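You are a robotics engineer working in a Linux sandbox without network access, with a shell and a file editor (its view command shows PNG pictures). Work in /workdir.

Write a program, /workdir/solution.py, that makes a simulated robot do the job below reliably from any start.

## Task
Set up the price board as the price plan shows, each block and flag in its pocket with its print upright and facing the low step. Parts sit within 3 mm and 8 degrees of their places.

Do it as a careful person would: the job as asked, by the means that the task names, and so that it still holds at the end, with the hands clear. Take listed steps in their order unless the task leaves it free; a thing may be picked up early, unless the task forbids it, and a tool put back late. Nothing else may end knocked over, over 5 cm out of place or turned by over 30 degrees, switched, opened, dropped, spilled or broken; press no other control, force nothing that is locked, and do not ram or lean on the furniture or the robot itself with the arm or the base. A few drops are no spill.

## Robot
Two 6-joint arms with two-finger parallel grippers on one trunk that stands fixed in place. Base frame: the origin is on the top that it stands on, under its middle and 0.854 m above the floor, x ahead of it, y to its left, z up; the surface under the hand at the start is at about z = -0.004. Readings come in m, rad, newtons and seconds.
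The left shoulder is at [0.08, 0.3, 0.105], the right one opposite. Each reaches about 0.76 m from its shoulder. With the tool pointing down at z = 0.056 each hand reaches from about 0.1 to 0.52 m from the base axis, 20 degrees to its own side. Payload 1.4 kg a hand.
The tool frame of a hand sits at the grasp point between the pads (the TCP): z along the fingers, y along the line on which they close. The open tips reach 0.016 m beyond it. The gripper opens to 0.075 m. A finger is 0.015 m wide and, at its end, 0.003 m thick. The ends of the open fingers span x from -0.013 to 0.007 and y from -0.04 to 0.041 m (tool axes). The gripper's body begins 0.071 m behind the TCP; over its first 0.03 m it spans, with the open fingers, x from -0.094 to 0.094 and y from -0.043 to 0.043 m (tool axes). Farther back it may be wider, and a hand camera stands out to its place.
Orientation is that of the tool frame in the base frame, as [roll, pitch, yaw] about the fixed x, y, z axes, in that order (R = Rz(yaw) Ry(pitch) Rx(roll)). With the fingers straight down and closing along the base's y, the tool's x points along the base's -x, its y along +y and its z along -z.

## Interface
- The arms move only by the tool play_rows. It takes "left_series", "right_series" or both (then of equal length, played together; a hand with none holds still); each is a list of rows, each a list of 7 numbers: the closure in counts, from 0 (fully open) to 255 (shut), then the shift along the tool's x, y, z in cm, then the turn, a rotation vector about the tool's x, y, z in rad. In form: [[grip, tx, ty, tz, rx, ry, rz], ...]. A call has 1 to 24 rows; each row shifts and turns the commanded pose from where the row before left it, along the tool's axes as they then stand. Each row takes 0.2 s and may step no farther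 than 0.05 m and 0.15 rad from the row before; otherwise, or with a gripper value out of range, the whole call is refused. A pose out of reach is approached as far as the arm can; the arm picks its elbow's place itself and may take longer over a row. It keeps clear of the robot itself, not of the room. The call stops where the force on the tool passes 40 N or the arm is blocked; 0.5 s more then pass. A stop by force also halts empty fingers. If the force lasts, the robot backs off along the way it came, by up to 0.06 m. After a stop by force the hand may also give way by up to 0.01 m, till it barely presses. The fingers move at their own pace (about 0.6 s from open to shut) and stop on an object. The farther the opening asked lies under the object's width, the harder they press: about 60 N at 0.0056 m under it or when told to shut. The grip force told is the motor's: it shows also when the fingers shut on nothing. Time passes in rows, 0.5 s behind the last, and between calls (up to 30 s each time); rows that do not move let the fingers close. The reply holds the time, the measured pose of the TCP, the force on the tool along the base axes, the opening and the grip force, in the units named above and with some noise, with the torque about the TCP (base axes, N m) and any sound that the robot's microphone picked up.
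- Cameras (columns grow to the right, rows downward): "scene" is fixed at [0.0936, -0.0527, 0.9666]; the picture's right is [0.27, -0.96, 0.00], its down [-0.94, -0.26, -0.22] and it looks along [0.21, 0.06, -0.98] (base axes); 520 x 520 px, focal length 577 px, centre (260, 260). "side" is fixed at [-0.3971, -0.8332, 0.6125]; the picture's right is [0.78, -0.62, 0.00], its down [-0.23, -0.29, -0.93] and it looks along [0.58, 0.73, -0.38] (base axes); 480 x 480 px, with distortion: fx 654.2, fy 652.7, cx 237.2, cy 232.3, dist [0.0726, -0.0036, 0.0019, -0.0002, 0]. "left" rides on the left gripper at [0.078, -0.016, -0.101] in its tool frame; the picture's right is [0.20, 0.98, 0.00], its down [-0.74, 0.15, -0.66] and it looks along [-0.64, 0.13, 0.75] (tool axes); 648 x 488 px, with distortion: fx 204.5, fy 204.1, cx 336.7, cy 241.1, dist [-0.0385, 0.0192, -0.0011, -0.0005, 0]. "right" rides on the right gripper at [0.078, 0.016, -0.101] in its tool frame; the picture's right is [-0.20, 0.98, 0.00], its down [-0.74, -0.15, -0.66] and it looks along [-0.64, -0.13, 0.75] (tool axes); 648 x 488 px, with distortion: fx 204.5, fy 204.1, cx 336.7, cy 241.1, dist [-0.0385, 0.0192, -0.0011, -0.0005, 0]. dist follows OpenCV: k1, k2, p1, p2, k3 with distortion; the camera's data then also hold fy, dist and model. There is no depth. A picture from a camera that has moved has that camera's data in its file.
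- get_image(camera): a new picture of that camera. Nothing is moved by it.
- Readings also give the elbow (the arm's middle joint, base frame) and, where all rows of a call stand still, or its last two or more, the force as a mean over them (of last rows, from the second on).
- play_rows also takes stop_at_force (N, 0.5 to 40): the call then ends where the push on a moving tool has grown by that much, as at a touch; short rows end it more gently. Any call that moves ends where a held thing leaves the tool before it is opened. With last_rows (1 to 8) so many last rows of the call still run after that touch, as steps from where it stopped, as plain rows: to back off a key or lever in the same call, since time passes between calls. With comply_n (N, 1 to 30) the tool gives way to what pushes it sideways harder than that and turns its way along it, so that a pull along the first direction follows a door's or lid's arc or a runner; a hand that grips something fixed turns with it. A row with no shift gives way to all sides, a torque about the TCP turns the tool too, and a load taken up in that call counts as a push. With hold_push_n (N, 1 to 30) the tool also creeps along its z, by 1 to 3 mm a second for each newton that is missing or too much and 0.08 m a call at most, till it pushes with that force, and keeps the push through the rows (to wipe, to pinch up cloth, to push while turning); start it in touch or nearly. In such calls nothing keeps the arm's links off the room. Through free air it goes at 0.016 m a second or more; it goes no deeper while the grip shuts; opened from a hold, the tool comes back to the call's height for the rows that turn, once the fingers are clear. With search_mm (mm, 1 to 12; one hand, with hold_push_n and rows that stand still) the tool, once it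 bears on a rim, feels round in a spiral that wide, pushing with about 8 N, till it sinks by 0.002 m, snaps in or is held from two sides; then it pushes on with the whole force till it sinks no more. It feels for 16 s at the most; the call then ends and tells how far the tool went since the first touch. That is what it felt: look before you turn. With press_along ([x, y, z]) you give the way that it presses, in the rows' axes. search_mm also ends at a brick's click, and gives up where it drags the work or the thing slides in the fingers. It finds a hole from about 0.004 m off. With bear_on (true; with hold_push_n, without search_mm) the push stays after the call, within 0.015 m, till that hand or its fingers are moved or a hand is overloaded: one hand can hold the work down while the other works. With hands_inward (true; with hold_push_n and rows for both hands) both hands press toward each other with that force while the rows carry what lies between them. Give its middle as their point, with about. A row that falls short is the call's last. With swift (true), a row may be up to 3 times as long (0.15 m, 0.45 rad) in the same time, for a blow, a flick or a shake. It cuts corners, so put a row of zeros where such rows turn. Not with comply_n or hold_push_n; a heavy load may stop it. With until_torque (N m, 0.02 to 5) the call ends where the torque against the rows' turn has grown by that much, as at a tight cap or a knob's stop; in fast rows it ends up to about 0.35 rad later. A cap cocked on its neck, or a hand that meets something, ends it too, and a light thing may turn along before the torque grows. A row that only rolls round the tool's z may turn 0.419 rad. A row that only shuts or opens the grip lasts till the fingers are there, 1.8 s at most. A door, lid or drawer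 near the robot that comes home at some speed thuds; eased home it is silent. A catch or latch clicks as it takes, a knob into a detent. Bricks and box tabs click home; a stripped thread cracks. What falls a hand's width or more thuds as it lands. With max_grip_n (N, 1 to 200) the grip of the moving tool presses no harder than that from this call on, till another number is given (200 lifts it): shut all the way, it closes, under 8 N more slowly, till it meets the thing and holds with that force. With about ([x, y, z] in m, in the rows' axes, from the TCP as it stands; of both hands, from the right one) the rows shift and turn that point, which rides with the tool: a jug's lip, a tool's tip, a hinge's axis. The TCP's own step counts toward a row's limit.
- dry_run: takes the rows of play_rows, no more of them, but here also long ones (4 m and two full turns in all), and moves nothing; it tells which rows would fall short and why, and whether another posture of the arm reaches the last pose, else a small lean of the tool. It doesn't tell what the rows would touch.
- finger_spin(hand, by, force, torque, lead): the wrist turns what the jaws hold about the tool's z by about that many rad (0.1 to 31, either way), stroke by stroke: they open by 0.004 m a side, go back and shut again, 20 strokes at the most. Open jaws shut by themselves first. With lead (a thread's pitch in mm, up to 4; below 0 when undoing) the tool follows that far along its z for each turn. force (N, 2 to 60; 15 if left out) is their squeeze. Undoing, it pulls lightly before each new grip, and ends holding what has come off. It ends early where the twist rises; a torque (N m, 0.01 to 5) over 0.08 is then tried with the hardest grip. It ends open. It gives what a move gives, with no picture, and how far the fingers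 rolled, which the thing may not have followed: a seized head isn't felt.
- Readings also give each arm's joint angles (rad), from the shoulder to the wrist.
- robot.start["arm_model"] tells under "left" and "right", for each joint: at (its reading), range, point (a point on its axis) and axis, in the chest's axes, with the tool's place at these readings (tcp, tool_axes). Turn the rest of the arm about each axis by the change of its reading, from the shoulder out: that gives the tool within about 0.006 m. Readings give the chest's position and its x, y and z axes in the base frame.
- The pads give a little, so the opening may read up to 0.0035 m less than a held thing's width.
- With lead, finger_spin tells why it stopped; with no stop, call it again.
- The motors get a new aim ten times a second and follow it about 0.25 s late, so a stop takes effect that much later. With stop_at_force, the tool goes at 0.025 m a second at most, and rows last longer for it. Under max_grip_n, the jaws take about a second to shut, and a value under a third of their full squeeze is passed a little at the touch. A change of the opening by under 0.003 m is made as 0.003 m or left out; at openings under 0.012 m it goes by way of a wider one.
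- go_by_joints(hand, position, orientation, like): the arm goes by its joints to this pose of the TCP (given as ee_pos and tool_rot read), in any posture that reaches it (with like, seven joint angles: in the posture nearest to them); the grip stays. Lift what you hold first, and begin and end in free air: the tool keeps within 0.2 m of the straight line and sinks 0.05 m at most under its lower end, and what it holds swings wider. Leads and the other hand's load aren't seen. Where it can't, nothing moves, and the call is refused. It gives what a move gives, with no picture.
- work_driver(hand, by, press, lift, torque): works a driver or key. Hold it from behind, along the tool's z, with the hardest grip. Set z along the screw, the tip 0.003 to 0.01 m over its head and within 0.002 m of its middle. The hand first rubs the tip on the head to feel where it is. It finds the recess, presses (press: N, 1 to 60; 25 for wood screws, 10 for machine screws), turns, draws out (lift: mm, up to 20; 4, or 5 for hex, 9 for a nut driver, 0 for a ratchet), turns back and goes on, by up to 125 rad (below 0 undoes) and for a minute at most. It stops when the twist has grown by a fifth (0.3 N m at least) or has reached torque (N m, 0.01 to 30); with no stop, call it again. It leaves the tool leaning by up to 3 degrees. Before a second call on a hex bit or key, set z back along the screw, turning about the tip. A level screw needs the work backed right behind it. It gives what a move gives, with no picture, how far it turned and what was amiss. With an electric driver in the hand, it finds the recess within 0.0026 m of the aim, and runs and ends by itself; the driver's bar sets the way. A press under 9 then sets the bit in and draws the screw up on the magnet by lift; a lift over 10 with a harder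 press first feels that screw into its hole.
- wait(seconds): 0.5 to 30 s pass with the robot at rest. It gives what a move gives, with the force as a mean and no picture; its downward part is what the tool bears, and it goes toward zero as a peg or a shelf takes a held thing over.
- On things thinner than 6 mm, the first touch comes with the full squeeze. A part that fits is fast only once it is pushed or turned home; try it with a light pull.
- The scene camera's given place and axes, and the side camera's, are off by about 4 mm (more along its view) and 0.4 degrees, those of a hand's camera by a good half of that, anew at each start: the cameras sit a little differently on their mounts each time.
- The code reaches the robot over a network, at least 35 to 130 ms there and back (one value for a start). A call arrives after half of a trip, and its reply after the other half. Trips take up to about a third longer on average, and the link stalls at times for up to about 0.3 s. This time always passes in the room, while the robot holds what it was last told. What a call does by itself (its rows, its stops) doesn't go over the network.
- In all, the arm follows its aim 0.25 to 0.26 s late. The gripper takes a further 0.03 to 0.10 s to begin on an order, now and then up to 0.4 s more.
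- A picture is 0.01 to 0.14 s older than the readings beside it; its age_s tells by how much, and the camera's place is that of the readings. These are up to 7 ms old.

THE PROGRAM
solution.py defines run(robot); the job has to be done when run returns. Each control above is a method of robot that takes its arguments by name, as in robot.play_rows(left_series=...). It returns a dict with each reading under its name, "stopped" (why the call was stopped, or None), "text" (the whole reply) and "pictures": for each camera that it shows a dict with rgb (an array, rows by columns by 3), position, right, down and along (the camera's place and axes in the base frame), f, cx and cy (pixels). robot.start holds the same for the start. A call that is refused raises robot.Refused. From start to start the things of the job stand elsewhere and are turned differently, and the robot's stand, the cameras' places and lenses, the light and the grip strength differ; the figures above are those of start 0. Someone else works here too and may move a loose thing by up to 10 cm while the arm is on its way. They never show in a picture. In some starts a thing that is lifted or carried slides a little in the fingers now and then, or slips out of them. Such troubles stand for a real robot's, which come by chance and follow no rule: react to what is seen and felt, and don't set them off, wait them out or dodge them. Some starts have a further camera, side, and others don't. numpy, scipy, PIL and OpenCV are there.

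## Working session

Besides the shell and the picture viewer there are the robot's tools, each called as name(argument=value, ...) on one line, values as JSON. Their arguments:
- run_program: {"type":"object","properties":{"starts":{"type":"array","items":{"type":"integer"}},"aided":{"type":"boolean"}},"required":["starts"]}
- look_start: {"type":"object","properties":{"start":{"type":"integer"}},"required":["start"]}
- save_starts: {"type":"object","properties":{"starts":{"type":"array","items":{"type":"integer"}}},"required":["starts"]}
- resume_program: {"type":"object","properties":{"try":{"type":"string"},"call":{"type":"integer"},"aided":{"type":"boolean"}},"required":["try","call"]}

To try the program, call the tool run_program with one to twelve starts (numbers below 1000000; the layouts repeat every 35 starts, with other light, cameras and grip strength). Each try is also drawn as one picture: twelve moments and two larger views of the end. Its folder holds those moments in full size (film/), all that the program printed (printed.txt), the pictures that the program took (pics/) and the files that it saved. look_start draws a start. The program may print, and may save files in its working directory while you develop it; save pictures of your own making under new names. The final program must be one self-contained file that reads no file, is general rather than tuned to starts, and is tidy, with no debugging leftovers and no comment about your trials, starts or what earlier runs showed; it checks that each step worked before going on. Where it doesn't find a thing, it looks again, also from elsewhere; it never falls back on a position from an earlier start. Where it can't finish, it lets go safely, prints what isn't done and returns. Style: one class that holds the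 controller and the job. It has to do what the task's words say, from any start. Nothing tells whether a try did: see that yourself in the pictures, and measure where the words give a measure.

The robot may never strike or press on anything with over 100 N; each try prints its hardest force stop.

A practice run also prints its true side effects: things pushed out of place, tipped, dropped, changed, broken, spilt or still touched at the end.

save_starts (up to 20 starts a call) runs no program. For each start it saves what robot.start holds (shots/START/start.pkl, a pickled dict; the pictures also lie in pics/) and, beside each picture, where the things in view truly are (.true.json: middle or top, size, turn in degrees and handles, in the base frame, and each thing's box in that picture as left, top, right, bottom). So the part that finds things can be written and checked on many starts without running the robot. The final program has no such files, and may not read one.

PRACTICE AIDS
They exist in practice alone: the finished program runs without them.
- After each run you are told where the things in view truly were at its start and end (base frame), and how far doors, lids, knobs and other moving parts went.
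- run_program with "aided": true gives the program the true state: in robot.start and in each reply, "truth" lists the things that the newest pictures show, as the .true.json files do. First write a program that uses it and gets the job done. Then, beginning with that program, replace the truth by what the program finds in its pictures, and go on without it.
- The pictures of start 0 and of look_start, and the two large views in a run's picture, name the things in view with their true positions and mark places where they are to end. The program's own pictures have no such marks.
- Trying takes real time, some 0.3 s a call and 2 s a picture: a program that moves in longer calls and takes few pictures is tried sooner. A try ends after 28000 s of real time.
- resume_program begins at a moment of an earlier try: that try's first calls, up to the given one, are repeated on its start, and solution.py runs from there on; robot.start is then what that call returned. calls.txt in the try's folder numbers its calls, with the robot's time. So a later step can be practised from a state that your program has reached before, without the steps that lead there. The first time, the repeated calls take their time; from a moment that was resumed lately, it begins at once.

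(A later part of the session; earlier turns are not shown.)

```bash
cd /workdir && cat src/d_see.py
```

```text
class PriceBoardJob:
    """The controller of both arms and the job."""

    def __init__(self, robot):
        self.robot = robot
        self.reading = robot.start
        self.base = np.eye(4)  # the robot's base frame in the world
        self.tray = np.eye(4)
        self.board = None
        self.pockets = []
        self.tiles = []  # all that has been read on the plan
        self.labels = []  # the distinct ones among them
        self.parts = []
        self.hands = [self.make_hand("left", 1), self.make_hand("right", -1)]

    def make_hand(self, name, side):
        hand = Record(name=name, side=side, arm=make_arm(self.reading, name), opening=FULL_OPENING,
                      part=None, hold=None, sightings=[], drift=None, mount_shifts=[], setbacks=[],
                      parked=False)
        hand.aim = self.motor_pose(hand)
        hand.view = make_view(self.reading["pictures"][name])
        hand.mount = hand.given_mount = inv(hand.aim) @ hand.view.given
        self.fit_mount(hand, hand.view)
        return hand

    # ---- What is where ----

    def step_boxes(self, board):
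        return [(board @ frame((0, y, top / 2)), (BOARD[0], depth, top)) for y, depth, top in STEPS]

    def standing(self, but=None):
        """The parts that no hand holds."""
        held = [hand.part for hand in self.hands] + [but]
        return [part for part in self.parts if not among(part, held)]

    def solids(self, view, but=None):
        """All that may hide something in a picture."""
        boxes = self.step_boxes(self.board) + [(p.pose, p.size) for p in self.parts if p is not but]
        boxes.append((frame(KEEP_OUT[0][0]), KEEP_OUT[0][1]))
        return view.solids + [box_solid(*box) for box in boxes]

    def hand_solids(self, hand, tool):
        """The fingers and the gripper's body, a little enlarged."""
        sections = FINGER_SECTIONS + (0, self.width(hand) / 2, 0)
        pieces = [sections[k:k + 2].reshape(-1, 1, 3) * (1, side, 1) + corners(np.eye(4), (3, grow, 3))
                  + (0, side * 0.8, 0) for side in (-1, 1) for k, grow in ((0, 1.0), (1, 4.0))]
        return ([solid(piece.reshape(-1, 3)) @ inv(tool) for piece in pieces]
                + [box_solid(tool @ frame((-42, 0, -150)), (104, 130, 184))])

    def ground(self, place):
        """The height of the table, tray or step at a place."""
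        x, y, _ = moved(inv(self.board), place)
        for middle, depth, top in STEPS:
            if abs(x) <= BOARD[0] / 2 and abs(y - middle) <= depth / 2:
                return top
        return 0.0 if (np.abs(place[:2]) < TRAY / 2).all() else TABLE

    def seat(self, pocket):
        """The pose of a part that sits in the pocket."""
        y, _, top = STEPS[pocket.step]
        return self.board @ frame((pocket.x, y, top - POCKET_DEPTH[pocket.kind] + SIZES[pocket.kind][2] / 2))

    def sits_in(self, part, pocket):
        return part.label is pocket.label and within(self.seat(pocket), part.pose, *TOLERANCE)

    def open_pockets(self):
        return [pocket for pocket in self.pockets
                if not any(self.sits_in(part, pocket) for part in self.standing())]

    def is_seated(self, part):
        return any(self.sits_in(part, pocket) for pocket in self.pockets)

    def loose_parts(self):
        return [part for part in self.standing() if not self.is_seated(part)]

    def lack(self, label, but=None):
        """How many more parts with this label the plan asks for than are known."""
        known = sum(part.label is label for part in self.parts if part is not but)
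        return max(0, sum(pocket.label is label for pocket in self.pockets) - known)

    def missing(self, colour=None):
        return sum(self.lack(label) for label in self.labels if colour in (None, label.colour))

    # ---- Placing pictures in the world ----

    def tray_edges(self, eye, fine):
        found = []
        for axis, side in itertools.product((0, 1), (-1, 1)):
            ends = np.full((2, 3), TRAY_RIM)
            ends[:, axis], ends[:, 1 - axis] = side * TRAY[axis] / 2, np.array([-0.5, 0.5]) * TRAY[1 - axis]
            if side * eye[axis] < TRAY[axis] / 2 or not fine:
                found += edge(*moved(self.tray, ends), np.array([0, 0, TRAY_RIM]), "green", "other", 6)
        return found

    def board_edges(self, board, eye, fine):
        """The board's outline, and for a fine fit the pockets' rims that hide their walls."""
        eye = moved(inv(board), eye)
        found = [(point, along, *rest) for box in self.step_boxes(np.eye(4))
                 for point, along, *rest in box_edges(*box, eye, "wood", "other" if fine else "green", 4)
                 if (np.abs(point[:2]) > BOARD / 2 - 0.1).any() and abs(along[2]) < 0.5]
        for kind, x, step in POCKETS if fine else ():
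            half = np.diag(np.add(SIZES[kind], POCKET_PLAY) / 2)
            for axis, side in itertools.product((0, 1), (-1, 1)):
                middle = (x, STEPS[step][0], STEPS[step][2]) + side * half[axis]
                if side * (eye - middle)[axis] > 0:
                    found += edge(middle - half[1 - axis], middle + half[1 - axis],
                                  middle + side * half[axis], "wood", "darker", 3)
        return [(moved(board, point), board[:3, :3] @ along, moved(board, inner), *rest)
                for point, along, inner, *rest in found]

    def landmarks(self, view, camera, reach):
        """The edges by which a picture is placed, and what may hide them."""
        eye, fine = camera[:3, 3], reach < 8
        edges = self.tray_edges(eye, fine) + self.board_edges(self.board, eye, fine)
        for part in self.standing():
            if reach < 16 and norm(part.pose[:3, 3] - eye) < 300:
                edges += box_edges(part.pose, part.size, eye, part.colour, "maybe other", 6)
        return edges, self.solids(view)

    def picture(self, camera):
        return make_view(self.robot.get_image(camera=camera)["pictures"][camera])

    def find_tray(self, view, play=0.1):
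        """Places a picture of the whole tray in the world; its camera may be off by play degrees."""
        green = cv2.medianBlur((likeness(view.rgb, "green") > 0.5).astype(np.uint8), 5)
        for outline in blobs(green, 3000):
            tray = rectangle_pose(on_level(view, outline, TRAY_HEIGHT), TRAY_HEIGHT)
            if tray[0, 1] < 0:
                tray = tray @ frame(turn=(0, 0, 180))
            change, share, _ = fit_edges(
                view, lambda c: inv(nudged(tray, c)) @ view.given,
                lambda camera, _: (self.tray_edges(camera[:3, 3], False), []),
                (20, 20, 6, play, play, 5), (12 + 8 * play, 12 + 2 * play, 8, 8))
            if share > 0.3:
                view.pose = inv(nudged(tray, change)) @ view.given
                return True
        return False

    def fit_board(self, view, board, reaches):
        """The board's pose on the tray near a guess, and how well it fits."""
        def model(camera, reach):
            others = view.solids + [box_solid(part.pose, part.size) for part in self.parts]
            return (self.board_edges(np.eye(4), camera[:3, 3], reach < 8),
                    [box_solid(*box) for box in self.step_boxes(np.eye(4))] + [s @ board for s in others])

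        change, share, count = fit_edges(view, lambda c: inv(nudged(board, c)) @ view.pose, model,
                                         (10, 10, 1e-4, 1e-4, 1e-4, 5), reaches)
        return nudged(board, change), share, count

    def find_board(self, view):
        fits = []
        wood = (likeness(view.rgb, "wood") > 0.5) & self.tray_mask(view, 0)
        for outline in blobs(cv2.medianBlur(wood.astype(np.uint8), 3), 1500):
            guess = rectangle_pose(on_level(view, outline, STEPS[1][2]), 0)
            fits += [self.fit_board(view, guess @ frame(turn=(0, 0, turn)), (8, 4, 2, 2)) for turn in (0, 180)]
        board, share, _ = max(fits, key=lambda fit: fit[1], default=(None, 0, 0))
        if share > 0.4:
            self.board = board
        return share > 0.4

    def tray_mask(self, view, margin):
        """The pixels that show the tray, seen from not too flat an angle."""
        rows, columns = view.rgb.shape[:2]
        grid = np.stack(np.meshgrid(np.arange(0, columns, 4), np.arange(0, rows, 4)), -1) + 1.5
        points, eye = on_level(view, grid, 20), view.pose[:3, 3]
        inside = (np.abs(points[:, :2]) < TRAY / 2 + margin).all(1) & (points[:, 1] < PLAN_FOOT)
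        inside &= norm(points - eye, axis=1) < 2.2 * (eye[2] - 20)
        return np.kron(inside.reshape(grid.shape[:2]), np.ones((4, 4), bool))[:rows, :columns]

    def fit_mount(self, hand, view):
        """Learns where a hand's camera truly sits from the outline of the open fingers."""
        edges = []
        for side in (-1, 1):
            line = (FINGER_OUTLINE + (0, self.width(hand) / 2, 0)) * (1, side, 1)
            core = np.array([3, side * (self.width(hand) / 2 + 3), -10])
            for start, end in zip(line, line[1:]):
                edges += edge(start, end, start + end - core, "any", "darker", 1.5)
        change, share, _ = fit_edges(view, lambda c: nudged(hand.given_mount, c), lambda *_: (edges, []),
                                     (3, 3, 3, 0.01, 0.01, 0.01), (10, 5, 3, 2))
        if share > 0.7:
            hand.mount_shifts.append(change[:3])
            hand.mount = frame(np.median(hand.mount_shifts, 0)) @ hand.given_mount

    def locate(self, hand, view):
        """Places a hand's picture in the world and learns the hand's true pose from it."""
        guess = self.tool(hand)
        own = self.hand_solids(hand, np.eye(4))

        def model(camera, reach):
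            self.set_view(hand, view, camera, own)
            return self.landmarks(view, camera, reach)

        wide = (8, 8, 8, 3, 3, 3), (28, 14, 7, 4, 2)
        searches = [(guess, (4, 4, 4, 1.5, 1.5, 1.5), (10, 5, 3, 2)), (guess, *wide)]
        searches += [(nudged(guess, 3 * side * unit), *wide) for unit in np.eye(6)[3:] for side in (-1, 1)]
        tool, best = guess, 0.4
        for k, (start, spread, reaches) in enumerate(searches):
            change, share, count = fit_edges(view, lambda c: nudged(start, c) @ hand.mount, model, spread, reaches)
            if share > best and count > 60:
                tool, best = nudged(start, change), share
            if best > 0.72 - 0.06 * k and tool is not guess:
                break
        view.share, view.count = best, count
        self.set_view(hand, view, tool @ hand.mount, own)
        if tool is not guess:
            self.learn_drift(hand, tool)
        return tool is not guess

    def set_view(self, hand, view, camera, own_solids):
        view.pose, view.tool = camera, camera @ inv(hand.mount)
        view.solids = [planes @ inv(view.tool) for planes in own_solids]
        if hand.part:
            hand.part.pose = view.tool @ hand.hold

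    # ---- Reading the plan ----

    def read_plan(self, view):
        """Reads the plan's tiles in a picture; once all are known, assigns them to the pockets."""
        up, across = np.mgrid[340:-30:-1.0, -300:300:1.0]
        points = moved(SHEET, np.stack([across, up, 0 * up], -1))
        spots = pixels(view, points)
        seen = in_picture(view, spots, 0) & ~hidden(points, view.pose[:3, 3], view.solids)
        flat = np.maximum(sample(view, spots), 1) * seen[..., None]
        self.tiles += [tile for colour in KINDS for tile in self.find_tiles(flat, spots, colour)]
        best = []
        for tile in sorted(self.tiles, key=lambda tile: tile.flaw):
            if all(np.hypot(tile.x - other.x, tile.y - other.y) > 22 for other in best):
                best.append(tile)
        names, numbers, flags = (sorted((tile for tile in best if KINDS[tile.colour] == kind),
                                        key=lambda tile: tile.x) for kind in ("name", "number", "flag"))
        columns = [names, numbers[:3], numbers[3:6], numbers[6:]]
        ordered = [tile for column in columns for tile in sorted(column, key=lambda tile: tile.y)] + flags
        if [KINDS[tile.colour] for tile in ordered] != [kind for kind, _, _ in POCKETS]:
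            return False
        for tile in best:
            tile.label = next((known for known in self.labels if known.colour == tile.colour
                               and print_likeness(known.ink, tile.ink) > 0.87), tile)
            if tile.label is tile:
                self.labels.append(tile)
        self.pockets = [Record(kind=kind, x=x, step=step, label=tile.label, tries=0)
                        for tile, (kind, x, step) in zip(ordered, POCKETS)]
        return True

    def find_tiles(self, flat, spots, colour):
        """The printed rectangles of one colour on the plan's brown ground, with their print."""
        smooth = cv2.GaussianBlur(flat, (0, 0), 1)
        brown = likeness(smooth, "wood") > 0.3
        brown &= smooth.max(2) < 1.35 * np.median(np.append(smooth.max(2)[brown], 0))
        mask = (likeness(smooth, colour) > 0.5) & ~brown
        if colour == "cream":
            mask = smooth.min(2) > 0.55 * cv2.dilate(smooth.min(2), np.ones((21, 21)))
        tiles, size = [], np.array(TILES[KINDS[colour]])
        wide, high = 2 * (SIZES[KINDS[colour]][0] * size / size[0]).round().astype(int)
        for outline in blobs(mask, 600):
            (x, y), (a, b), angle = box = cv2.minAreaRect(outline)
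            quad = np.array(sorted(cv2.boxPoints(box), key=lambda p: np.arctan2(p[1] - y, p[0] - x)))
            misfit = np.abs(norm(quad[[1, 3]] - quad[0], axis=1) / size - 1).max()
            ring = cv2.boxPoints(((x, y), (a + 12, b + 12), angle)).astype(np.int32)
            ring = cv2.polylines(np.zeros(mask.shape, np.uint8), [ring], True, 1) > 0
            if misfit > 0.2 or cv2.contourArea(cv2.convexHull(outline)) < 0.87 * a * b or brown[ring].mean() < 0.3:
                continue
            square = np.float32([(0, 0), (wide, 0), (wide, high), (0, high)]) - 0.5
            tile = cv2.warpPerspective(flat, cv2.getPerspectiveTransform(quad, square), (wide, high))
            inner = tile[4:-4, 4:-4].mean(2)
            ink = ink_of(np.pad(inner, 8, constant_values=np.median(inner)), 8)
            scale = norm(spots[int(y), int(x)] - [spots[int(y) - 1, int(x)], spots[int(y), int(x) - 1]], -2)
            if ink.std() > 0.04 and np.mean(tile > 0) > 0.97 and (likeness(tile, colour) > 0.3).mean() > 0.35:
                tiles.append(Record(colour=colour, x=x, y=y, ink=ink, flaw=misfit + 0.05 / scale))
        return tiles

    # ---- Finding and recognising parts ----

    def fit_part(self, view, part, guess, spread, reaches, axes=np.eye(4)):
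        """A part's pose near a guess, the share of its outline found, and the length in sight.

        The spread counts along the given axes.
        """
        others = [planes @ guess for planes in self.solids(view, but=part)]
        local = inv(axes) @ guess

        def model(camera, reach):
            creases = reach < 3 and norm(camera[:3, 3]) < 300
            return box_edges(np.eye(4), part.size, camera[:3, 3], part.colour, "maybe other", 1.5, creases), others

        change, share, count = fit_edges(view, lambda c: inv(axes @ nudged(local, c)) @ view.pose,
                                         model, spread, reaches)
        return Record(pose=axes @ nudged(local, change), share=share, length=1.5 * count)

    def scale_at(self, view, place):
        """Pixels per mm."""
        return view.lens[0, 0] / norm(place - view.pose[:3, 3])

    def print_votes(self, view, part, pose, labels, solids, slack=1):
        """How strongly a picture speaks for each label if the part has this pose, and how well it can tell."""
        votes, total, eye = np.zeros(len(labels)), 0.0, view.pose[:3, 3]
        for middle, up, width in PRINTS[part.kind]:
            face = pose @ posed(np.array([(1, 0, 0), up, np.cross((1, 0, 0), up)]).T, middle)
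            facing = face[:3, 2] @ (eye - face[:3, 3]) / norm(eye - face[:3, 3])
            if facing < 0.2:
                continue
            wide = min(width, part.size[0] - 3) / 2
            high = min(part.size @ up / 2 - np.dot(middle, up) - 1.5, 11 if part.kind == "number" else 7)
            y, x = np.mgrid[high:-high - 0.1:-1.0, -wide:wide + 0.1:1.0]
            points = moved(face, np.stack([x, y, 0 * x], -1))
            spots = pixels(view, points)
            seen = in_picture(view, spots) & ~hidden(points, eye, solids)
            if seen.mean() < 0.5:
                continue
            ink = cv2.GaussianBlur(ink_of(sample(view, spots).mean(2), 4 * width / part.size[0], seen), (0, 0), 0.6)[seen]
            weight = facing * seen.mean() * min(self.scale_at(view, face[:3, 3]), 1.3) ** 2
            total += weight
            for k, label in enumerate(labels):
                rows, columns = label.ink.shape
                best = 0
                for dx, dy in itertools.product(0.7 * np.arange(-slack, slack + 1), repeat=2):
                    at = np.stack([x + dx, dy - y], -1) * 2 * part.size[0] / width + (columns / 2, rows / 2)
                    wanted = cv2.remap(label.ink, np.float32(at - 0.5), None, cv2.INTER_LINEAR)
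                    best = max(best, correlation(ink, wanted[seen]))
                votes[k] += weight * ((best * min(ink.std() / 0.12, 1)) ** 2 - 0.25)
        return votes, total

    def shows(self, view, part, pose):
        """Tells whether a picture shows the part's print at this pose; None if it leaves that open."""
        (vote,), weight = self.print_votes(view, part, pose, [part.label], self.solids(view, but=part), 2)
        if weight > 0.25 and vote > 0.25 * weight:
            return True
        return False if weight > 0.4 and vote < -0.08 * weight else None

    def read_print(self, view, part):
        """Adds what a picture shows to the votes on a part's label and on how it is turned."""
        labels = [label for label in self.labels if label.colour == part.colour]
        turns = [turn for turn in TURNS if np.abs(np.abs(turn[:3, :3]) @ part.size - part.size).max() <= 4]
        box = part.pose @ inv(part.turn)
        probes = np.r_[corners(box, part.size), corners(box, part.size / 2)]
        solids = [s for s in self.solids(view, but=part) if hidden(probes, view.pose[:3, 3], [s]).any()]
        part.votes = part.votes + np.array([self.print_votes(view, part, box @ turn, labels, solids + view.solids)[0]
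                                            for turn in turns])
        squareness = np.array([np.trace((inv(self.board) @ box @ turn)[:3, :3]) for turn in turns])
        wanted = np.array([self.lack(label, but=part) > 0 for label in labels])
        ranking = part.votes + 0.01 * squareness[:, None] + 0.02 * wanted
        turn, label = np.unravel_index(ranking.argmax(), ranking.shape)
        part.turn, part.label = turns[turn], labels[label]
        part.pose = with_foot(box @ part.turn, part.size, foot(part.pose, part.size))
        part.certainty = np.diff(np.sort(ranking, None)[-2:])[0]

    def resting(self, pose, size):
        """The pose lowered or raised so that the box stands on what is under its middle."""
        return with_foot(pose, size, self.ground(pose[:3, 3]))

    def settled(self, pose, size):
        """The pose set square into a pocket or laid flat on the ground, if it is nearly so."""
        seat = min(map(self.seat, self.pockets), key=lambda seat: norm((seat - pose)[:3, 3]))
        choices = [seat @ TURNS[(seat @ TURNS * pose)[:, :3, :3].sum((1, 2)).argmax()],
                   self.resting(levelled(pose), size)]
        return next((choice for choice in choices if within(choice, pose, 4.5, 6.5)), pose)

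    def outline_guesses(self, view, mask, outline, size):
        """Poses of a resting box whose outline suits a patch of colour, the best first."""
        middle = outline.reshape(-1, 2).mean(0)
        place = on_level(view, middle, 13)[0]
        for _ in range(2):
            place = on_level(view, middle, self.ground(place) + 13)[0]
        pad = int(norm(size) * self.scale_at(view, place)) + 6
        left, top, wide, high = cv2.boundingRect(outline)
        patch = np.pad(mask.astype(np.float32), pad)[top:top + high + 2 * pad, left:left + wide + 2 * pad]
        guesses = []
        for tip, yaw in itertools.product(((0, 0, 0), (90, 0, 0), (0, 90, 0)), range(0, 180, 15)):
            pose = self.resting(frame(place, (0, 0, yaw)) @ frame(turn=tip), size)
            hull = cv2.convexHull((pixels(view, corners(pose, size)) - pixels(view, pose[:3, 3]) + pad).astype(np.float32))
            shape = cv2.fillConvexPoly(np.zeros((2 * pad + 1,) * 2, np.float32), hull.round().astype(np.int32), 1)
            ring = cv2.dilate(shape, np.ones((5, 5))) - shape
            _, score, _, at = cv2.minMaxLoc(cv2.matchTemplate(patch, shape / shape.sum() - 0.5 * ring / max(ring.sum(), 1), cv2.TM_CCORR))
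            pose[:3, 3] = on_level(view, np.add(at, (left, top)), pose[2, 3])[0]
            guesses.append((score, self.resting(pose, size)))
        return [pose for score, pose in sorted(guesses, key=lambda guess: -guess[0]) if score > 0.4]

    def coverage(self, view, part, colour):
        """The share of a part that is in sight, and the share of that which shows this colour."""
        points = moved(part.pose, 0.8 * LATTICE * part.size)
        spots = pixels(view, points)
        seen = in_picture(view, spots) & ~hidden(points, view.pose[:3, 3], self.solids(view, but=part))
        shown = likeness(sample(view, spots[None]), colour)[0] > 0.3
        return seen.mean(), (shown & seen).sum() / max(seen.sum(), 1)

    def merit(self, view, part, fit):
        """How well a fit explains a picture, by the part's outline and its print."""
        if part.certainty < 0.1:
            return fit.share
        return fit.share + self.print_votes(view, part, fit.pose, [part.label], view.solids)[0][0]

    def refit(self, view, part):
        """Fits a part where it is thought to be, tilting it only if need be; gives the share found."""
        reach = 1 + 3 * self.scale_at(view, part.pose[:3, 3])
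        fit = self.fit_part(view, part, self.settled(part.pose, part.size), LEVEL_SPREAD, (reach, 3, 2))
        if fit.length < 50:
            return 0.0
        if fit.share < 0.8 and reach > 3.5:
            free = self.fit_part(view, part, part.pose, FREE_SPREAD, (3 * reach, 2 * reach, reach, 3, 2))
            if free.share > 0.7 and self.merit(view, part, free) > self.merit(view, part, fit) + 0.15:
                fit = self.fit_part(view, part, self.settled(free.pose, part.size), LEVEL_SPREAD, (3, 2))
        if fit.share > 0.55:
            part.pose = fit.pose
        return fit.share

    def review(self, view, part):
        """Brings a known part up to date; tells whether the picture shows it, or None if it cannot tell."""
        seen, present = self.coverage(view, part, part.colour)
        if self.scale_at(view, part.pose[:3, 3]) < 0.75:
            gone = seen > 0.5 and present < 0.25 and self.coverage(view, part, "green")[1] > 0.5
            return False if gone else None
        for seat in (self.seat(pocket) for pocket in self.pockets if pocket.label is part.label):
            shown = within(seat, part.pose, 7, 15) and self.shows(view, part, seat)
            if shown:
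                part.pose, part.proofs = seat, part.proofs + 1
            if shown or (shown is None and part.proofs and present > 0.25):
                return shown
        if seen < 0.5:
            return None
        share = self.refit(view, part) if present > 0.25 else 0
        shown = self.shows(view, part, part.pose)
        if shown is False and part.certainty > 0.1:
            return False
        if shown or share > 0.55:
            return True
        return False if present <= 0.25 or (share < 0.3 and seen > 0.9) else None

    def forget(self, part):
        self.parts = [other for other in self.parts if other is not part]

    def recognise(self, view, colour, guesses):
        """The part of this colour that lies at one of the guessed poses or leans near it, or None."""
        kind = KINDS[colour]
        blank = Record(kind=kind, colour=colour, size=np.array(SIZES[kind], float), turn=np.eye(4), votes=0,
                       label=None, certainty=0, proofs=0, examined=False)
        scale = self.scale_at(view, guesses[0][:3, 3])
        fits = [self.fit_part(view, blank, guess, LEVEL_SPREAD, (5 * scale + 1, 3, 2)) for guess in guesses]
        fits.sort(key=lambda fit: -fit.share)
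        if fits[0].share < 0.85 and scale > 0.9 and self.missing(colour):
            fits += [self.fit_part(view, blank, pose, FREE_SPREAD, (7 * scale, 4 * scale, 3, 2))
                     for fit in fits[:4] for pose in nudged(fit.pose, LEANS)]
            fits.sort(key=lambda fit: -fit.share)
        best, least = None, 0.0
        for fit in fits[:8]:
            part = Record(pose=self.settled(fit.pose, blank.size), **vars(blank))
            leans = part.pose is fit.pose
            if fit.share > (0.65 if self.ground(fit.pose[:3, 3]) >= 0 else 0.85) and fit.length > 50 \
                    and self.coverage(view, part, colour)[1] > 0.45:
                self.read_print(view, part)
                part.share = merit = fit.share + part.votes.max() - 0.15 * leans
                if merit > max(least, 0.65):
                    best, least = part, merit
        return best

    def discover(self, view, colour, margin=0):
        """Adds the parts of a colour that a picture shows and that are not known yet."""
        mask = np.uint8((likeness(view.rgb, colour) > 0.5) & (view.rgb.max(2) > 40) & self.tray_mask(view, margin))
        scale = view.lens[0, 0] / view.pose[2, 3]
        mask = cv2.morphologyEx(cv2.medianBlur(mask, 3), cv2.MORPH_CLOSE, np.ones((2 * int(2 * scale) + 3,) * 2))

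        def erase(known):
            hull = cv2.convexHull(pixels(view, corners(known.pose, known.size + 4)).astype(np.float32))
            cv2.fillConvexPoly(mask, hull.round().astype(np.int32), 0)

        for known in self.parts:
            erase(known)
        waiting = blobs(mask, 200 * scale ** 2)
        while waiting:
            outline = waiting.pop(0)
            guesses = self.outline_guesses(view, mask, outline, SIZES[KINDS[colour]])[:6]
            for seat in (self.seat(pocket) for pocket in self.open_pockets() if pocket.kind == KINDS[colour]):
                if cv2.pointPolygonTest(cv2.convexHull(outline), pixels(view, seat[:3, 3]).tolist(), True) > -3:
                    guesses.append(seat)
            part = guesses and self.recognise(view, colour, guesses)
            if part:
                self.refit(view, part)
                self.parts.append(part)
                erase(part)
                waiting = blobs(mask, 200 * scale ** 2)

    def track_board(self, view):
        """Follows the board, what stands on it, and the tray; tells whether the board is in sight."""
        board, share, count = self.fit_board(view, self.board, (3, 2))
        if share * count > 100:
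            for part in self.standing():
                if self.ground(part.pose[:3, 3]) > 0:
                    part.pose = board @ inv(self.board) @ part.pose
            self.board = board
            model = self.tray_edges(view.pose[:3, 3], True), self.solids(view)
            change, _, _ = fit_edges(view, lambda c: frame(-c[:3]) @ view.pose, lambda *_: model,
                                     (2, 2, 1e-4, 1, 1, 1), (6, 3))
            self.tray = nudged(self.tray, change / 2)
        return share > 0.3 and share * count > 40

    def fit_hold(self, hand, view):
        """Finds how the held part lies in the fingers, seeking farther if it seems to have slid."""
        part, narrow, wide = hand.part, (1.5, 0.4, 1.5, 0.3, 3, 0.3), (6, 0.4, 6, 0.3, 15, 0.3)
        fit = self.fit_part(view, part, view.tool @ hand.hold, narrow, (5, 3, 2), view.tool)
        merit = self.merit(view, part, fit)
        if min(fit.share, merit) < 0.8 and merit < 1.3:
            poses = view.tool @ nudged(hand.hold, SLIDES)
            votes = [self.print_votes(view, part, pose, [part.label], [])[0][0] for pose in poses]
            coarse = (SLIDES % (7.5, 1, 8, 1, 30, 1) == 0).all(1) & (np.count_nonzero(SLIDES, axis=1) < 2)
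            others = [self.fit_part(view, part, pose, wide, (12, 6, 3, 2), view.tool) for pose in poses[coarse]]
            others += [self.fit_part(view, part, pose, wide, (5, 3, 2), view.tool) for pose in poses[np.argsort(votes)[-4:]]]
            other = max(others, key=lambda other: self.merit(view, part, other))
            if self.merit(view, part, other) > merit + 0.15:
                fit = other
        view.hold_share = fit.share
        if fit.share > 0.5:
            part.pose, hand.hold = fit.pose, inv(view.tool) @ fit.pose

    def survey(self, view, margin=0):
        """Checks the known parts against a picture and adds those that are new."""
        for part in self.standing():
            there = self.review(view, part)
            if there:
                view.found.append(part)
                if part.certainty < 0.6:
                    self.read_print(view, part)
            elif there is not None:
                self.forget(part)
        for colour in KINDS:
            self.discover(view, colour, margin)

    def look(self, hand, margin=0):
        """Takes a hand's picture and learns from it where the hand and the things are."""
        view = self.picture(hand.name)
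        if not hand.part and len(hand.mount_shifts) < 7:
            self.fit_mount(hand, view)
        view.placed = self.locate(hand, view)
        if hand.part:
            self.fit_hold(hand, view)
        view.shows_board = view.placed and self.track_board(view)
        if view.placed and (self.pockets or self.read_plan(view)):
            self.survey(view, margin)
        return view
```

```bash
cd /workdir && cat src/e_move.py src/f_plan.py
```

```text
    # ---- Where a hand is and where it can be ----

    def motor_pose(self, hand):
        """The tool's pose in the base frame as the motors read it."""
        axes = Rotation.from_euler("xyz", self.reading[f"{hand.name}_tool_rot"]).as_matrix()
        return posed(axes, 1000 * np.array(self.reading[f"{hand.name}_ee_pos"]))

    def width(self, hand):
        return 1000 * self.reading[f"{hand.name}_gripper_width"]

    def learn_drift(self, hand, tool):
        """Fits the gap between read and true tool poses to all sightings, the newest exactly."""
        read = self.base @ self.motor_pose(hand)
        hand.sightings = [old for old in hand.sightings if not within(old[0], read, 12, 5)]
        hand.sightings = hand.sightings[-80:] + [(read, change_between(read, tool))]
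        poses, gaps = (np.array(column) for column in zip(*hand.sightings))
        terms, keys = drift_terms(poses)
        terms, local = terms.reshape(-1, 12), np.square([4, 4, 4, 1.2, 1.2, 1.2])
        noise = np.diag([0.03] * (len(poses) - 1) + [1e-4])
        weights = np.linalg.solve(terms @ terms.T + np.kron(nearness(keys, keys) + noise, np.diag(local)), gaps.ravel())
        hand.drift = Record(errors=weights @ terms, keys=keys, bumps=weights.reshape(-1, 6) * local)

    def drift(self, hand, poses):
        if hand.drift is None:
            return np.zeros((len(poses), 6))
        terms, keys = drift_terms(poses)
        return terms @ hand.drift.errors + nearness(keys, hand.drift.keys) @ hand.drift.bumps

    def tool(self, hand):
        """The tool's true pose."""
        read = (self.base @ self.motor_pose(hand))[None]
        return nudged(read, self.drift(hand, read))[0]

    def aims_for(self, hand, tools):
        """What the motors read when the tool truly has these poses."""
        rough = nudged(tools, -self.drift(hand, tools))
        return inv(self.base) @ nudged(tools, -self.drift(hand, rough))

    def leeway(self, hand, tools):
        """How far, in degrees, the joints stay from their limits at each pose."""
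        angles, _ = arm_angles(hand.arm, self.aims_for(hand, tools))
        return np.degrees(np.minimum(angles - hand.arm.limits[:, 0], hand.arm.limits[:, 1] - angles).min(1))

    def heading(self, hand, place):
        """The frame at a place whose x points away from the arm's foot."""
        x, y, _ = place - moved(self.base, hand.arm.foot)
        return frame(place, (0, 0, np.degrees(np.arctan2(y, x))))

    def eased(self, hand, tool):
        """The pose, leaned in or out about a held part's foot as little as needed to be within reach."""
        leans = np.array(sorted(np.arange(-30, 61, 1.5), key=abs))
        turns = -np.outer(leans, self.heading(hand, tool[:3, 3])[:3, 1])
        tools = nudged(tool @ PIVOT, np.c_[0 * turns, turns]) @ inv(PIVOT)
        return tools[np.minimum(self.leeway(hand, tools), 2).argmax()]

    def hanging(self, hand, place, roll=0, lean=0):
        """The pose at a place with the fingers down and the camera toward the arm's foot."""
        return self.eased(hand, self.heading(hand, np.asarray(place, float))
                          @ frame(turn=(0, 180 - lean, 0)) @ frame(turn=(0, 0, roll)))

    def clearance(self, hand, tools, opening, but=None):
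        """The least distance of the hand and what it holds from anything, at each pose."""
        fingers = FINGER_POINTS + (0, opening / 2, 0)
        points = np.r_[fingers, fingers * (1, -1, 1)]
        if hand.part and hand.part is not but:
            points = np.r_[points, corners(hand.hold, hand.part.size), corners(hand.hold, hand.part.size * (0.3, 1, 1))]
        balls = np.r_[np.c_[points, np.zeros(len(points))], HAND_BALLS, [(88, -18 * hand.side, -112, 22)]]
        points = balls[:, :3] @ tools[:, :3, :3].transpose(0, 2, 1) + tools[:, None, :3, 3]
        _, axis = arm_angles(hand.arm, inv(self.base) @ tools)
        motor = tools[:, :3, 3] + tools[:, :3, :3] @ hand.arm.wrist + 65 * axis @ self.base[:3, :3].T
        points, radii = np.concatenate([points, motor[:, None]], 1), np.append(balls[:, 3], 42)

        lean = np.radians(PLAN_LEAN)
        room = (PLAN_FOOT - 6 - points[..., 1]) * np.cos(lean) + points[..., 2] * np.sin(lean)
        rim = np.abs((np.abs(points[..., :2]) - TRAY / 2).max(-1) + 2)
        room = np.minimum(room, np.hypot(np.maximum(rim - 2, 0), np.maximum(points[..., 2] - TRAY_RIM, 0)))
        room = np.minimum(room, points[..., 2] - TABLE * (np.abs(points[..., :2]) > TRAY / 2).any(-1))
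        boxes = self.step_boxes(self.board) + [(frame(middle), size) for middle, size in KEEP_OUT]
        for pose, size in boxes + [(part.pose, part.size) for part in self.standing(but)]:
            near = np.abs(points - pose[:3, 3]).max(-1) < norm(size) / 2 + radii + 25
            room[near] = np.minimum(room[near], distance_to_box(points[near], pose, size))
        return (room - radii).min(1)

    # ---- Moving ----

    def rows(self, hand, aims):
        """The rows that lead a hand from its present command through poses of the base frame."""
        closure = round(255 * (1 - hand.opening / FULL_OPENING))
        steps = [change_between(np.eye(4), inv(last) @ aim) for last, aim in zip([hand.aim, *aims], aims)]
        return {f"{hand.name}_series": [[closure, *np.r_[step[:3] / 10, np.radians(step[3:])].tolist()]
                                        for step in steps]}

    def play(self, hand, aims, pace=30):
        """Commands a hand through poses of the base frame; tells whether it ran to the end."""
        path = []
        for last, aim in zip([hand.aim, *aims], aims):
            change = change_between(last, aim)
            count = int(max(norm(change[:3]) / pace, norm(change[3:]) / 8)) + 1
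            path += [nudged(last, change * k / count) for k in range(1, count + 1)]
        hand.parked = False
        while path:
            piece, path = path[:24], path[24:]
            self.reading = self.robot.play_rows(**self.rows(hand, piece))
            hand.aim = piece[-1]
            if self.reading["stopped"] or "out of reach" in self.reading["text"]:
                hand.aim = self.motor_pose(hand)
                return False
        return True

    def can_reach(self, hand, tool):
        """Asks the robot whether the hand can take this pose, clear of the robot itself."""
        aims = self.aims_for(hand, np.array(self.line(hand, self.tool(hand), tool))[::-4][::-1])
        return "last pose" not in self.robot.dry_run(**self.rows(hand, aims))["text"]

    def move(self, hand, tools, pace=30, lag=np.zeros(6)):
        """Moves a hand through poses of the world, commanding it beyond them by the lag."""
        return self.play(hand, nudged(self.aims_for(hand, np.array(tools)), lag), pace)

    def lag(self, hand):
        """By how much the hand now trails its command."""
        return np.clip(change_between(self.motor_pose(hand), hand.aim), -6, 6)

    def settle(self, hand, tool, tolerance):
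        """Corrects the hand's pose until it is that near to this one, unless something holds it off."""
        for _ in range(4):
            error = change_between(self.tool(hand) @ PIVOT, tool @ PIVOT)
            if norm(error[:3]) > 10:
                return False
            if norm(error * (1, 1, 0.4, 0.4, 0.4, 0.7)) < tolerance or not self.move(hand, [tool], 10, self.lag(hand)):
                break
        return True

    def grip(self, hand, opening):
        hand.opening = min(opening, FULL_OPENING)
        self.play(hand, [hand.aim] * 2)

    def line(self, hand, start, end):
        """Reachable poses along a straight line, the wrist turning the way that it can."""
        down = frame(turn=(0, 180, 0))
        first, last = (Rotation.from_matrix((inv(self.heading(hand, pose[:3, 3]) @ down) @ pose)[:3, :3])
                       .as_euler("YXZ") for pose in (start, end))
        count = int(max(apart(start, end)[0] / 28, np.degrees(norm(last - first)) / 7)) + 1
        return [self.eased(hand, self.heading(hand, start[:3, 3] + share * (end - start)[:3, 3]) @ down
                           @ posed(Rotation.from_euler("YXZ", first + share * (last - first)).as_matrix()))
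                for share in np.arange(1, count + 1) / count]

    def travel(self, hand, end):
        """Takes the hand up, across above all things and down to a pose."""
        start = self.tool(hand)
        margin = 14 if len(hand.sightings) > 3 else 24
        for height in np.arange(max(start[2, 3], end[2, 3]), 400, 10):
            rise, fall = (raised(pose, height - pose[2, 3]) for pose in (start, end))
            across = [self.eased(hand, rise)] + self.line(hand, rise, fall)
            if height > 145 or self.clearance(hand, np.array(across), self.width(hand)).min() > margin:
                break
        path = self.line(hand, start, rise) + across[1:] + self.line(hand, fall, end)
        arrived = self.move(hand, path)
        if arrived:
            hand.aim = nudged(hand.aim, 0.2 * change_between(hand.aim, self.motor_pose(hand)))
        return arrived

    def park(self, hand):
        if not hand.parked:
            hand.parked = self.travel(hand, self.hanging(hand, moved(self.base, REST * (1, hand.side, 1))))

    # ---- Choosing grasps ----

    def pose_costs(self, hand, tools, widths, part):
        """How awkward it is to set down or take up a part with the tool at each pose."""
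        tilt = np.degrees(np.arccos(np.clip(-tools[:, 2, 2], -1, 1)))
        costs = np.full(len(tools), np.inf)
        for width in np.unique(widths.round()):
            some = np.flatnonzero((tilt < 56) & (np.abs(tools[:, 2, 1]) < 0.5) & (widths.round() == width))
            if len(some):
                leeway = np.minimum(self.leeway(hand, tools[some]), self.leeway(hand, raised(tools[some], 22)))
                some, leeway = some[leeway > 1], leeway[leeway > 1]
            if len(some):
                room = np.min([self.clearance(hand, raised(tools[some], height), width + 7, part)
                               for height in (0, 12, 28)], 0)
                costs[some] = np.where(room > 1, np.exp(-(room - 2) / 3) + np.exp(-leeway / 5), np.inf)
        eyes = (tools @ hand.mount)[:, :3, 3]
        costs += (tilt / 40) ** 2 + (np.maximum(98 + tools[:, 2, 3] - eyes[:, 2], 0) / 28) ** 2
        middle, size = KEEP_OUT[0]
        costs += 1.5 * np.exp(-distance_to_box(eyes, frame(middle), np.add(size, (0, 0, 500))) / 30)
        for failed in hand.setbacks:
            costs += 1.5 * np.exp(-np.square((tools - failed)[:, :3] / (0.7, 0.7, 0.7, 30)).sum((1, 2)))
        return costs

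    def free_spots(self, part, count):
        """Places on the tray with the most room around them, well apart."""
        x, y = np.meshgrid(*(np.arange(-half, half, 10) for half in TRAY / 2))
        places = np.c_[x.ravel(), y.ravel(), 0 * x.ravel() + 5]
        boxes = self.step_boxes(self.board) + [(other.pose, other.size) for other in self.standing(part)]
        room = np.min([distance_to_box(places, *box) for box in boxes]
                      + [(TRAY / 2 - np.abs(places[:, :2])).min(1)], 0)
        reach = np.max([norm(places - moved(self.base, hand.arm.foot), axis=1) for hand in self.hands], 0)
        merit = np.where(room > norm(part.size) / 2 + 6, np.minimum(room, 60) - 0.1 * reach, -np.inf)
        spots = []
        while len(spots) < count and np.isfinite(merit.max()):
            spots.append(places[merit.argmax()])
            merit[norm(places - spots[-1], axis=1) < 55] = -np.inf
        return spots

    def stopovers(self, part, turns, count):
        """Poses in which a part can be set down on the tray to be taken anew."""
        return [self.resting(posed(self.board[:3, :3], spot) @ turn, part.size)
                for spot in self.free_spots(part, count) for turn in turns]

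    def plan_leg(self, part, goals):
        """The first of the moves that bring a part to one of the goals, or None."""
        grasps = GRASPS[part.kind]
        poses, costs = [], []
        for more in ([part.pose] + goals + self.stopovers(part, SPINS[[0, 1, -1]], 2),
                     self.stopovers(part, SPINS, 4), self.stopovers(part, TURNS, 4),
                     self.stopovers(part, SPINS[1] @ TURNS, 4)):
            poses += more
            for pose in more:
                both = [self.pose_costs(hand, pose @ grasps.tools, grasps.widths, part) for hand in self.hands]
                costs.append(np.ravel(np.multiply(both, 2 if among(pose, goals) else 1) + grasps.costs / 2))
            if np.isinf(costs[0]).all() or np.isinf(costs[1:1 + len(goals)]).all():
                return None
            legs = 2 + np.array([(row + costs).min(1) for row in costs])
            total, before = shortest_path(legs, indices=0, return_predecessors=True)
            stop = 1 + total[1:1 + len(goals)].argmin()
            if np.isfinite(total[stop]):
                while before[stop] != 0:
                    stop = before[stop]
                hand, grasp = divmod((costs[0] + costs[stop]).argmin(), len(grasps.tools))
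                return Record(part=part, hand=self.hands[hand], grasp=grasps.tools[grasp], end=poses[stop],
                              width=grasps.widths[grasp], last=stop <= len(goals), cost=total[1])
        return None
```

```bash
cd /workdir && cat src/g_handle.py src/h_job.py src/y_run.py
```

```text
    # ---- Handling parts ----

    def holding(self, hand):
        """Tells whether the part is still in the fingers, and forgets it if it is not."""
        if hand.part and self.width(hand) < 6:
            self.forget(hand.part)
            hand.part = None
        return hand.part is not None

    def roomy_opening(self, hand, tool, width, part):
        """The opening that leaves the fingers the most room around a part."""
        tools = np.array([raised(tool, height) for height in (0, 12, 24)])
        return min(FULL_OPENING, width + max((8, 12, 16, 22), key=lambda extra: (
            extra / 6 + min(extra / 2, self.clearance(hand, tools, width + extra, part).min()))))

    def pick(self, leg):
        """Takes the part up if it still is as the leg was planned; tells whether it is held."""
        hand, part, planned, label = leg.hand, leg.part, leg.part.pose, leg.part.label
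        hand.opening = self.roomy_opening(hand, planned @ leg.grasp, leg.width, part)
        if not self.travel(hand, raised(planned @ leg.grasp, HOVER)):
            return False
        if not among(part, self.look(hand).found):
            self.forget(part)
        if not (among(part, self.loose_parts()) and part.label is label and within(planned, part.pose, 6, 8)):
            return False
        goal = part.pose @ leg.grasp
        self.move(hand, [self.eased(hand, raised(goal, height)) for height in (30, 24, 14, 2)], 10)
        if self.settle(hand, goal, 1.1):
            self.grip(hand, 0)
            if -4 < self.width(hand) - leg.width < 1.5:
                hand.part, hand.hold = part, inv(leg.grasp)
                hand.hold[[0, 2], 3] = (inv(self.tool(hand)) @ part.pose)[[0, 2], 3]
                return True
            self.grip(hand, max(leg.width, self.width(hand)) + 10)
        self.withdraw(hand)
        return False

    def withdraw(self, hand):
        """Lifts the open hand off a part and looks at it."""
        tool = self.tool(hand)
        self.move(hand, [self.eased(hand, raised(tool, height)) for height in (12, 24, 40)], 12)
        return self.look(hand)

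    def bring(self, hand, pose):
        """Carries the held part to hover over a pose; gives the picture from there, or None."""
        self.move(hand, [self.eased(hand, raised(self.tool(hand), 16))], 8)
        arrived = self.holding(hand) and self.travel(hand, raised(pose, HOVER) @ inv(hand.hold))
        view = self.look(hand) if self.holding(hand) else self.withdraw(hand)
        if not (arrived and hand.part):
            return None
        self.move(hand, [self.eased(hand, raised(pose, HOVER - 3) @ inv(hand.hold))], 10)
        return view

    def can_lay(self, hand, pose):
        """Tells whether the part, as it now lies in the fingers, can be lowered into a pose."""
        tools = np.array([raised(pose, height) for height in (2, 12)]) @ inv(hand.hold)
        return (self.has_room(hand.part, pose) and within(tools[1], self.eased(hand, tools[1]), 5, 4)
                and self.clearance(hand, tools, self.width(hand) + 5, hand.part).min() > 0)

    def release(self, hand):
        """Lets the part go, and keeps it in mind only if it is then seen to be there."""
        if self.holding(hand):
            part, hand.part = hand.part, None
            part.pose, part.proofs = self.settled(self.tool(hand) @ hand.hold, part.size), 0
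            self.grip(hand, self.width(hand) + 9)
            if not among(part, self.withdraw(hand).found):
                self.forget(part)

    def set_down(self, hand, pose=None):
        """Stands the held part on the tray in this pose or, failing that, wherever it can."""
        part = hand.part
        for attempt in range(3):
            if attempt or pose is None:
                flat = levelled(posed((self.tool(hand) @ hand.hold)[:3, :3]))
                choices = np.array(self.stopovers(part, SPINS @ flat, 5))
                widths = np.full(len(choices), self.width(hand))
                pose = choices[self.pose_costs(hand, choices @ inv(hand.hold), widths, part).argmin()]
            self.bring(hand, pose)
            if not self.holding(hand):
                return
            if self.can_lay(hand, pose):
                break
        self.move(hand, [self.eased(hand, raised(pose, height) @ inv(hand.hold)) for height in (20, 6, 1, -2, -4)], 8)
        self.release(hand)

    def has_room(self, part, pose):
        """Tells whether no other part is where this one would be."""
        points = moved(pose, LATTICE * part.size)
        return all(distance_to_box(points, other.pose, other.size).min() > 2 for other in self.standing(part))

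    def insert(self, hand, pocket):
        """Lowers the held part into its pocket, lining it up anew whenever it bears on the rim."""
        depth, offset = POCKET_DEPTH[pocket.kind], np.zeros(2)

        def tool_at(height, shift=(0, 0)):
            return self.eased(hand, frame((*(offset + shift), height)) @ self.seat(pocket) @ inv(hand.hold))

        def can_go_on(view):
            return view and view.shows_board and self.holding(hand) and self.can_lay(hand, self.seat(pocket))

        view = self.bring(hand, self.seat(pocket))
        for radius in (0, 0, 3, 4.5, 4.5):
            if not can_go_on(view):
                break
            self.move(hand, [tool_at(depth + 9), tool_at(depth + 5)], 6)
            if not (self.settle(hand, tool_at(depth + 4), 1.5) and self.holding(hand)):
                break
            view = self.look(hand)
            if not (can_go_on(view) and self.settle(hand, tool_at(depth + 1.5), 0.7)):
                continue
            circles = [tool_at(depth - 2 - turn / 4, radius * np.array([np.cos(turn), np.sin(turn)]))
                       for turn in np.radians(np.arange(0, 720, 45)) if radius]
            self.move(hand, circles + [tool_at(0), tool_at(-6)], 3, self.lag(hand) * (1, 1, 0, 1, 1, 1))
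            if not self.holding(hand):
                break
            view = self.look(hand)
            miss = change_between(self.seat(pocket), hand.part.pose)
            print("miss", miss.round(1))
            if miss[2] < depth - 4.5 and norm(miss[:2]) < 4:
                return self.release(hand)
            # Pictures err most along the line of sight, and the rim's known height shows by how much.
            sight = (hand.part.pose - view.pose)[:3, 3]
            offset = np.clip(0.7 * (miss[2] - depth) * sight[:2] / sight[2], -2, 2)
        if self.holding(hand):
            self.set_down(hand)

    # ---- Looking around ----

    def make_way(self, hand=None):
        """Parks all hands but this one."""
        for other in self.hands:
            if other is not hand:
                self.park(other)

    def views_of(self, points, count, margin=0, lean=0):
        """Yields hand pictures from one place after another, each of the points seen least so far."""
        choices, weights = [], np.ones(len(points))
        blocking = self.solids(Record(solids=[]))
        for hand in self.hands:
            own = self.hand_solids(hand, np.eye(4))
            tools = np.array([self.hanging(hand, (x, y, 115), roll, lean) for x in range(-210, 211, 60)
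                              for y in (-130, -70, -10, 50) for roll in (-90, -45, 0, 45, 90)])
            safe = (self.clearance(hand, tools, FULL_OPENING) > 24) & (-tools[:, 2, 2] > np.cos(np.radians(lean + 26)))
            for tool in tools[safe & (self.leeway(hand, tools) > 1)]:
                camera = tool @ hand.mount
                seen = in_picture(hand.view, pixels(hand.view, points, camera), 15)
                seen &= ~hidden(points, camera[:3, 3], blocking + [planes @ inv(tool) for planes in own])
                worth = seen / np.sqrt(np.maximum(norm(points - camera[:3, 3], axis=1), 200))
                choices.append(Record(hand=hand, tool=tool, eye=camera[:3, 3], seen=seen, worth=worth))
        while choices and count:
            count -= 1
            best = max(choices, key=lambda choice: (choice.worth @ weights) * (choice.seen @ weights))
            choices = [choice for choice in choices if norm(choice.eye - best.eye) > 70]
            weights[best.seen] *= 0.2
            self.make_way(best.hand)
            best.hand.opening = FULL_OPENING
            self.travel(best.hand, best.tool)
            yield self.look(best.hand, margin)

    def overview(self, margin=0):
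        """Surveys the scene camera's picture with both hands out of the way."""
        self.make_way()
        view = self.picture("scene")
        if self.find_tray(view) and (self.fit_board(view, self.board, (3, 2))[1] > 0.3 or self.find_board(view)):
            self.survey(view, margin)

    def search(self):
        """Looks for the missing parts on the tray and around it."""
        self.overview()
        if self.missing():
            self.overview(150)
        if self.missing():
            places = np.array([(x, y, 0) for x in range(-270, 271, 30) for y in range(-210, 151, 30)], float)
            places[:, 2] = [self.ground(place) + 20 for place in places]
            any(not self.missing() for _ in self.views_of(places, 6, 100))

    def examine(self, part):
        """Looks at a part from several sides until it is clear what it is and how it lies."""
        faces = moved(part.pose, np.r_[np.eye(3), -np.eye(3)] * (part.size / 2 + 0.1))
        any(part.certainty > 0.08 or not among(part, self.parts) for _ in self.views_of(faces, 4))
        part.examined = True

    def inspect(self):
        """Looks until each seated part's print has twice been seen in its place; forgets those never seen so."""
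        def unproven(least):
            return [part for part in self.standing() if part.proofs < least and self.is_seated(part)]

        for part in self.parts:
            part.votes, part.certainty, part.proofs = part.votes / 2, min(part.certainty, 0.5), 0
        for count in (2, 2, 3):
            fronts = [moved(part.pose, part.size * (0, -0.51, 0.3)) for part in unproven(2)]
            if not fronts or any(not unproven(2) for _ in self.views_of(np.array(fronts), count)):
                return
        for part in unproven(1):
            self.forget(part)

    # ---- The job ----

    def first_views(self):
        """Yields pictures of the table with their cameras' play: from above, then from each raised hand."""
        def go(hand, place, roll=0):
            end = self.hanging(hand, place * (1, hand.side, 1), roll * hand.side)
            return self.play(hand, self.line(hand, hand.aim, end))

        for hand in self.hands:
            self.play(hand, self.line(hand, hand.aim, raised(hand.aim, 30)))
            hand.parked = go(hand, REST)
        for _ in range(2):
            yield self.picture("scene"), 0.1
        for hand in self.hands:
            go(hand, LOOKOUT, -30)
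            view = self.picture(hand.name)
            hand.parked = go(hand, REST)
            yield view, 4

    def prepare(self):
        """Finds the tray, the board, the plan and the parts; tells whether work can begin."""
        for view, play in self.first_views():
            if self.find_tray(view, play) and self.find_board(view):
                break
        else:
            return False
        axes = levelled(view.pose @ inv(view.given))[:3, :3]
        self.base = posed(axes, view.pose[:3, 3] - axes @ view.given[:3, 3])
        if self.read_plan(view):
            self.survey(view)
        for hand in self.hands:
            self.make_way(hand)
            for roll in (0, 70 * hand.side):
                self.travel(hand, self.hanging(hand, (-130 * hand.side, 10, 120), roll))
                self.look(hand)
        points = moved(SHEET, [(x, up, 0) for x in range(-140, 141, 35) for up in range(90, 251, 40)])
        return bool(self.pockets) or any(self.pockets for _ in self.views_of(points, 8, lean=35))

    def next_leg(self):
        """The next move toward the first open pocket that can be served, or None."""
        loose = self.loose_parts()
        wanted = [(pocket, part) for pocket in sorted(self.open_pockets(), key=lambda pocket: pocket.tries // 5)
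                  for part in sorted(loose, key=lambda part: apart(part.pose, self.seat(pocket))[0])
                  if part.label is pocket.label and pocket.tries < 15]
        for aside in (False, True):
            for pocket, part in wanted:
                goals = [self.seat(pocket)] if self.has_room(part, self.seat(pocket)) else []
                if aside:
                    flat = levelled(posed(part.pose[:3, :3]))
                    goals = self.stopovers(part, SPINS @ flat, 3) if self.ground(part.pose[:3, 3]) > 0 else []
                leg = goals and self.plan_leg(part, goals)
                if leg:
                    leg.pocket, leg.seating = pocket, leg.last and not aside
                    return leg
        return None

    def carry_out(self, leg):
        """Makes one move, and remembers the pose at which it failed, if it does."""
        hand, start, end = leg.hand, leg.part.pose @ leg.grasp, leg.end @ leg.grasp
        self.make_way(hand)
        blocked = [tool for tool in (start, end) if not self.can_reach(hand, raised(tool, -3))]
        leg.pocket.tries += 0.25 if blocked else 1
        if blocked or not self.pick(leg):
            hand.setbacks += blocked or [start]
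        elif leg.seating:
            self.insert(hand, leg.pocket)
            if among(leg.pocket, self.open_pockets()):
                hand.setbacks.append(end)
        else:
            self.set_down(hand, leg.end)

    def work(self):
        """Fills the pockets, and goes on until a look over the board finds nothing amiss."""
        given_up = 0
        for _ in range(4):
            while True:
                if self.missing() > given_up:
                    self.search()
                given_up = self.missing()
                leg = self.next_leg()
                if leg is None:
                    break
                if leg.part.certainty < 0.03 and not leg.part.examined:
                    self.examine(leg.part)
                else:
                    self.carry_out(leg)
            self.inspect()
            if not self.open_pockets():
                return
            given_up = 0

    def run(self):
        try:
            if self.prepare():
                self.work()
        except self.robot.Refused as refusal:
            print(f"The robot refused a call: {refusal}")
        finally:
            for hand in self.hands:
                if self.holding(hand):
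                    self.set_down(hand)
            if self.board is not None:
                self.make_way()
        self.report()

    def report(self):
        if not self.pockets:
            print("Not done: the board or the plan could not be found.")
        for pocket in self.open_pockets():
            print(f"Not done: the {pocket.kind} pocket at {pocket.x} mm on step {pocket.step + 1}.")


def run(robot):
    PriceBoardJob(robot).run()
```

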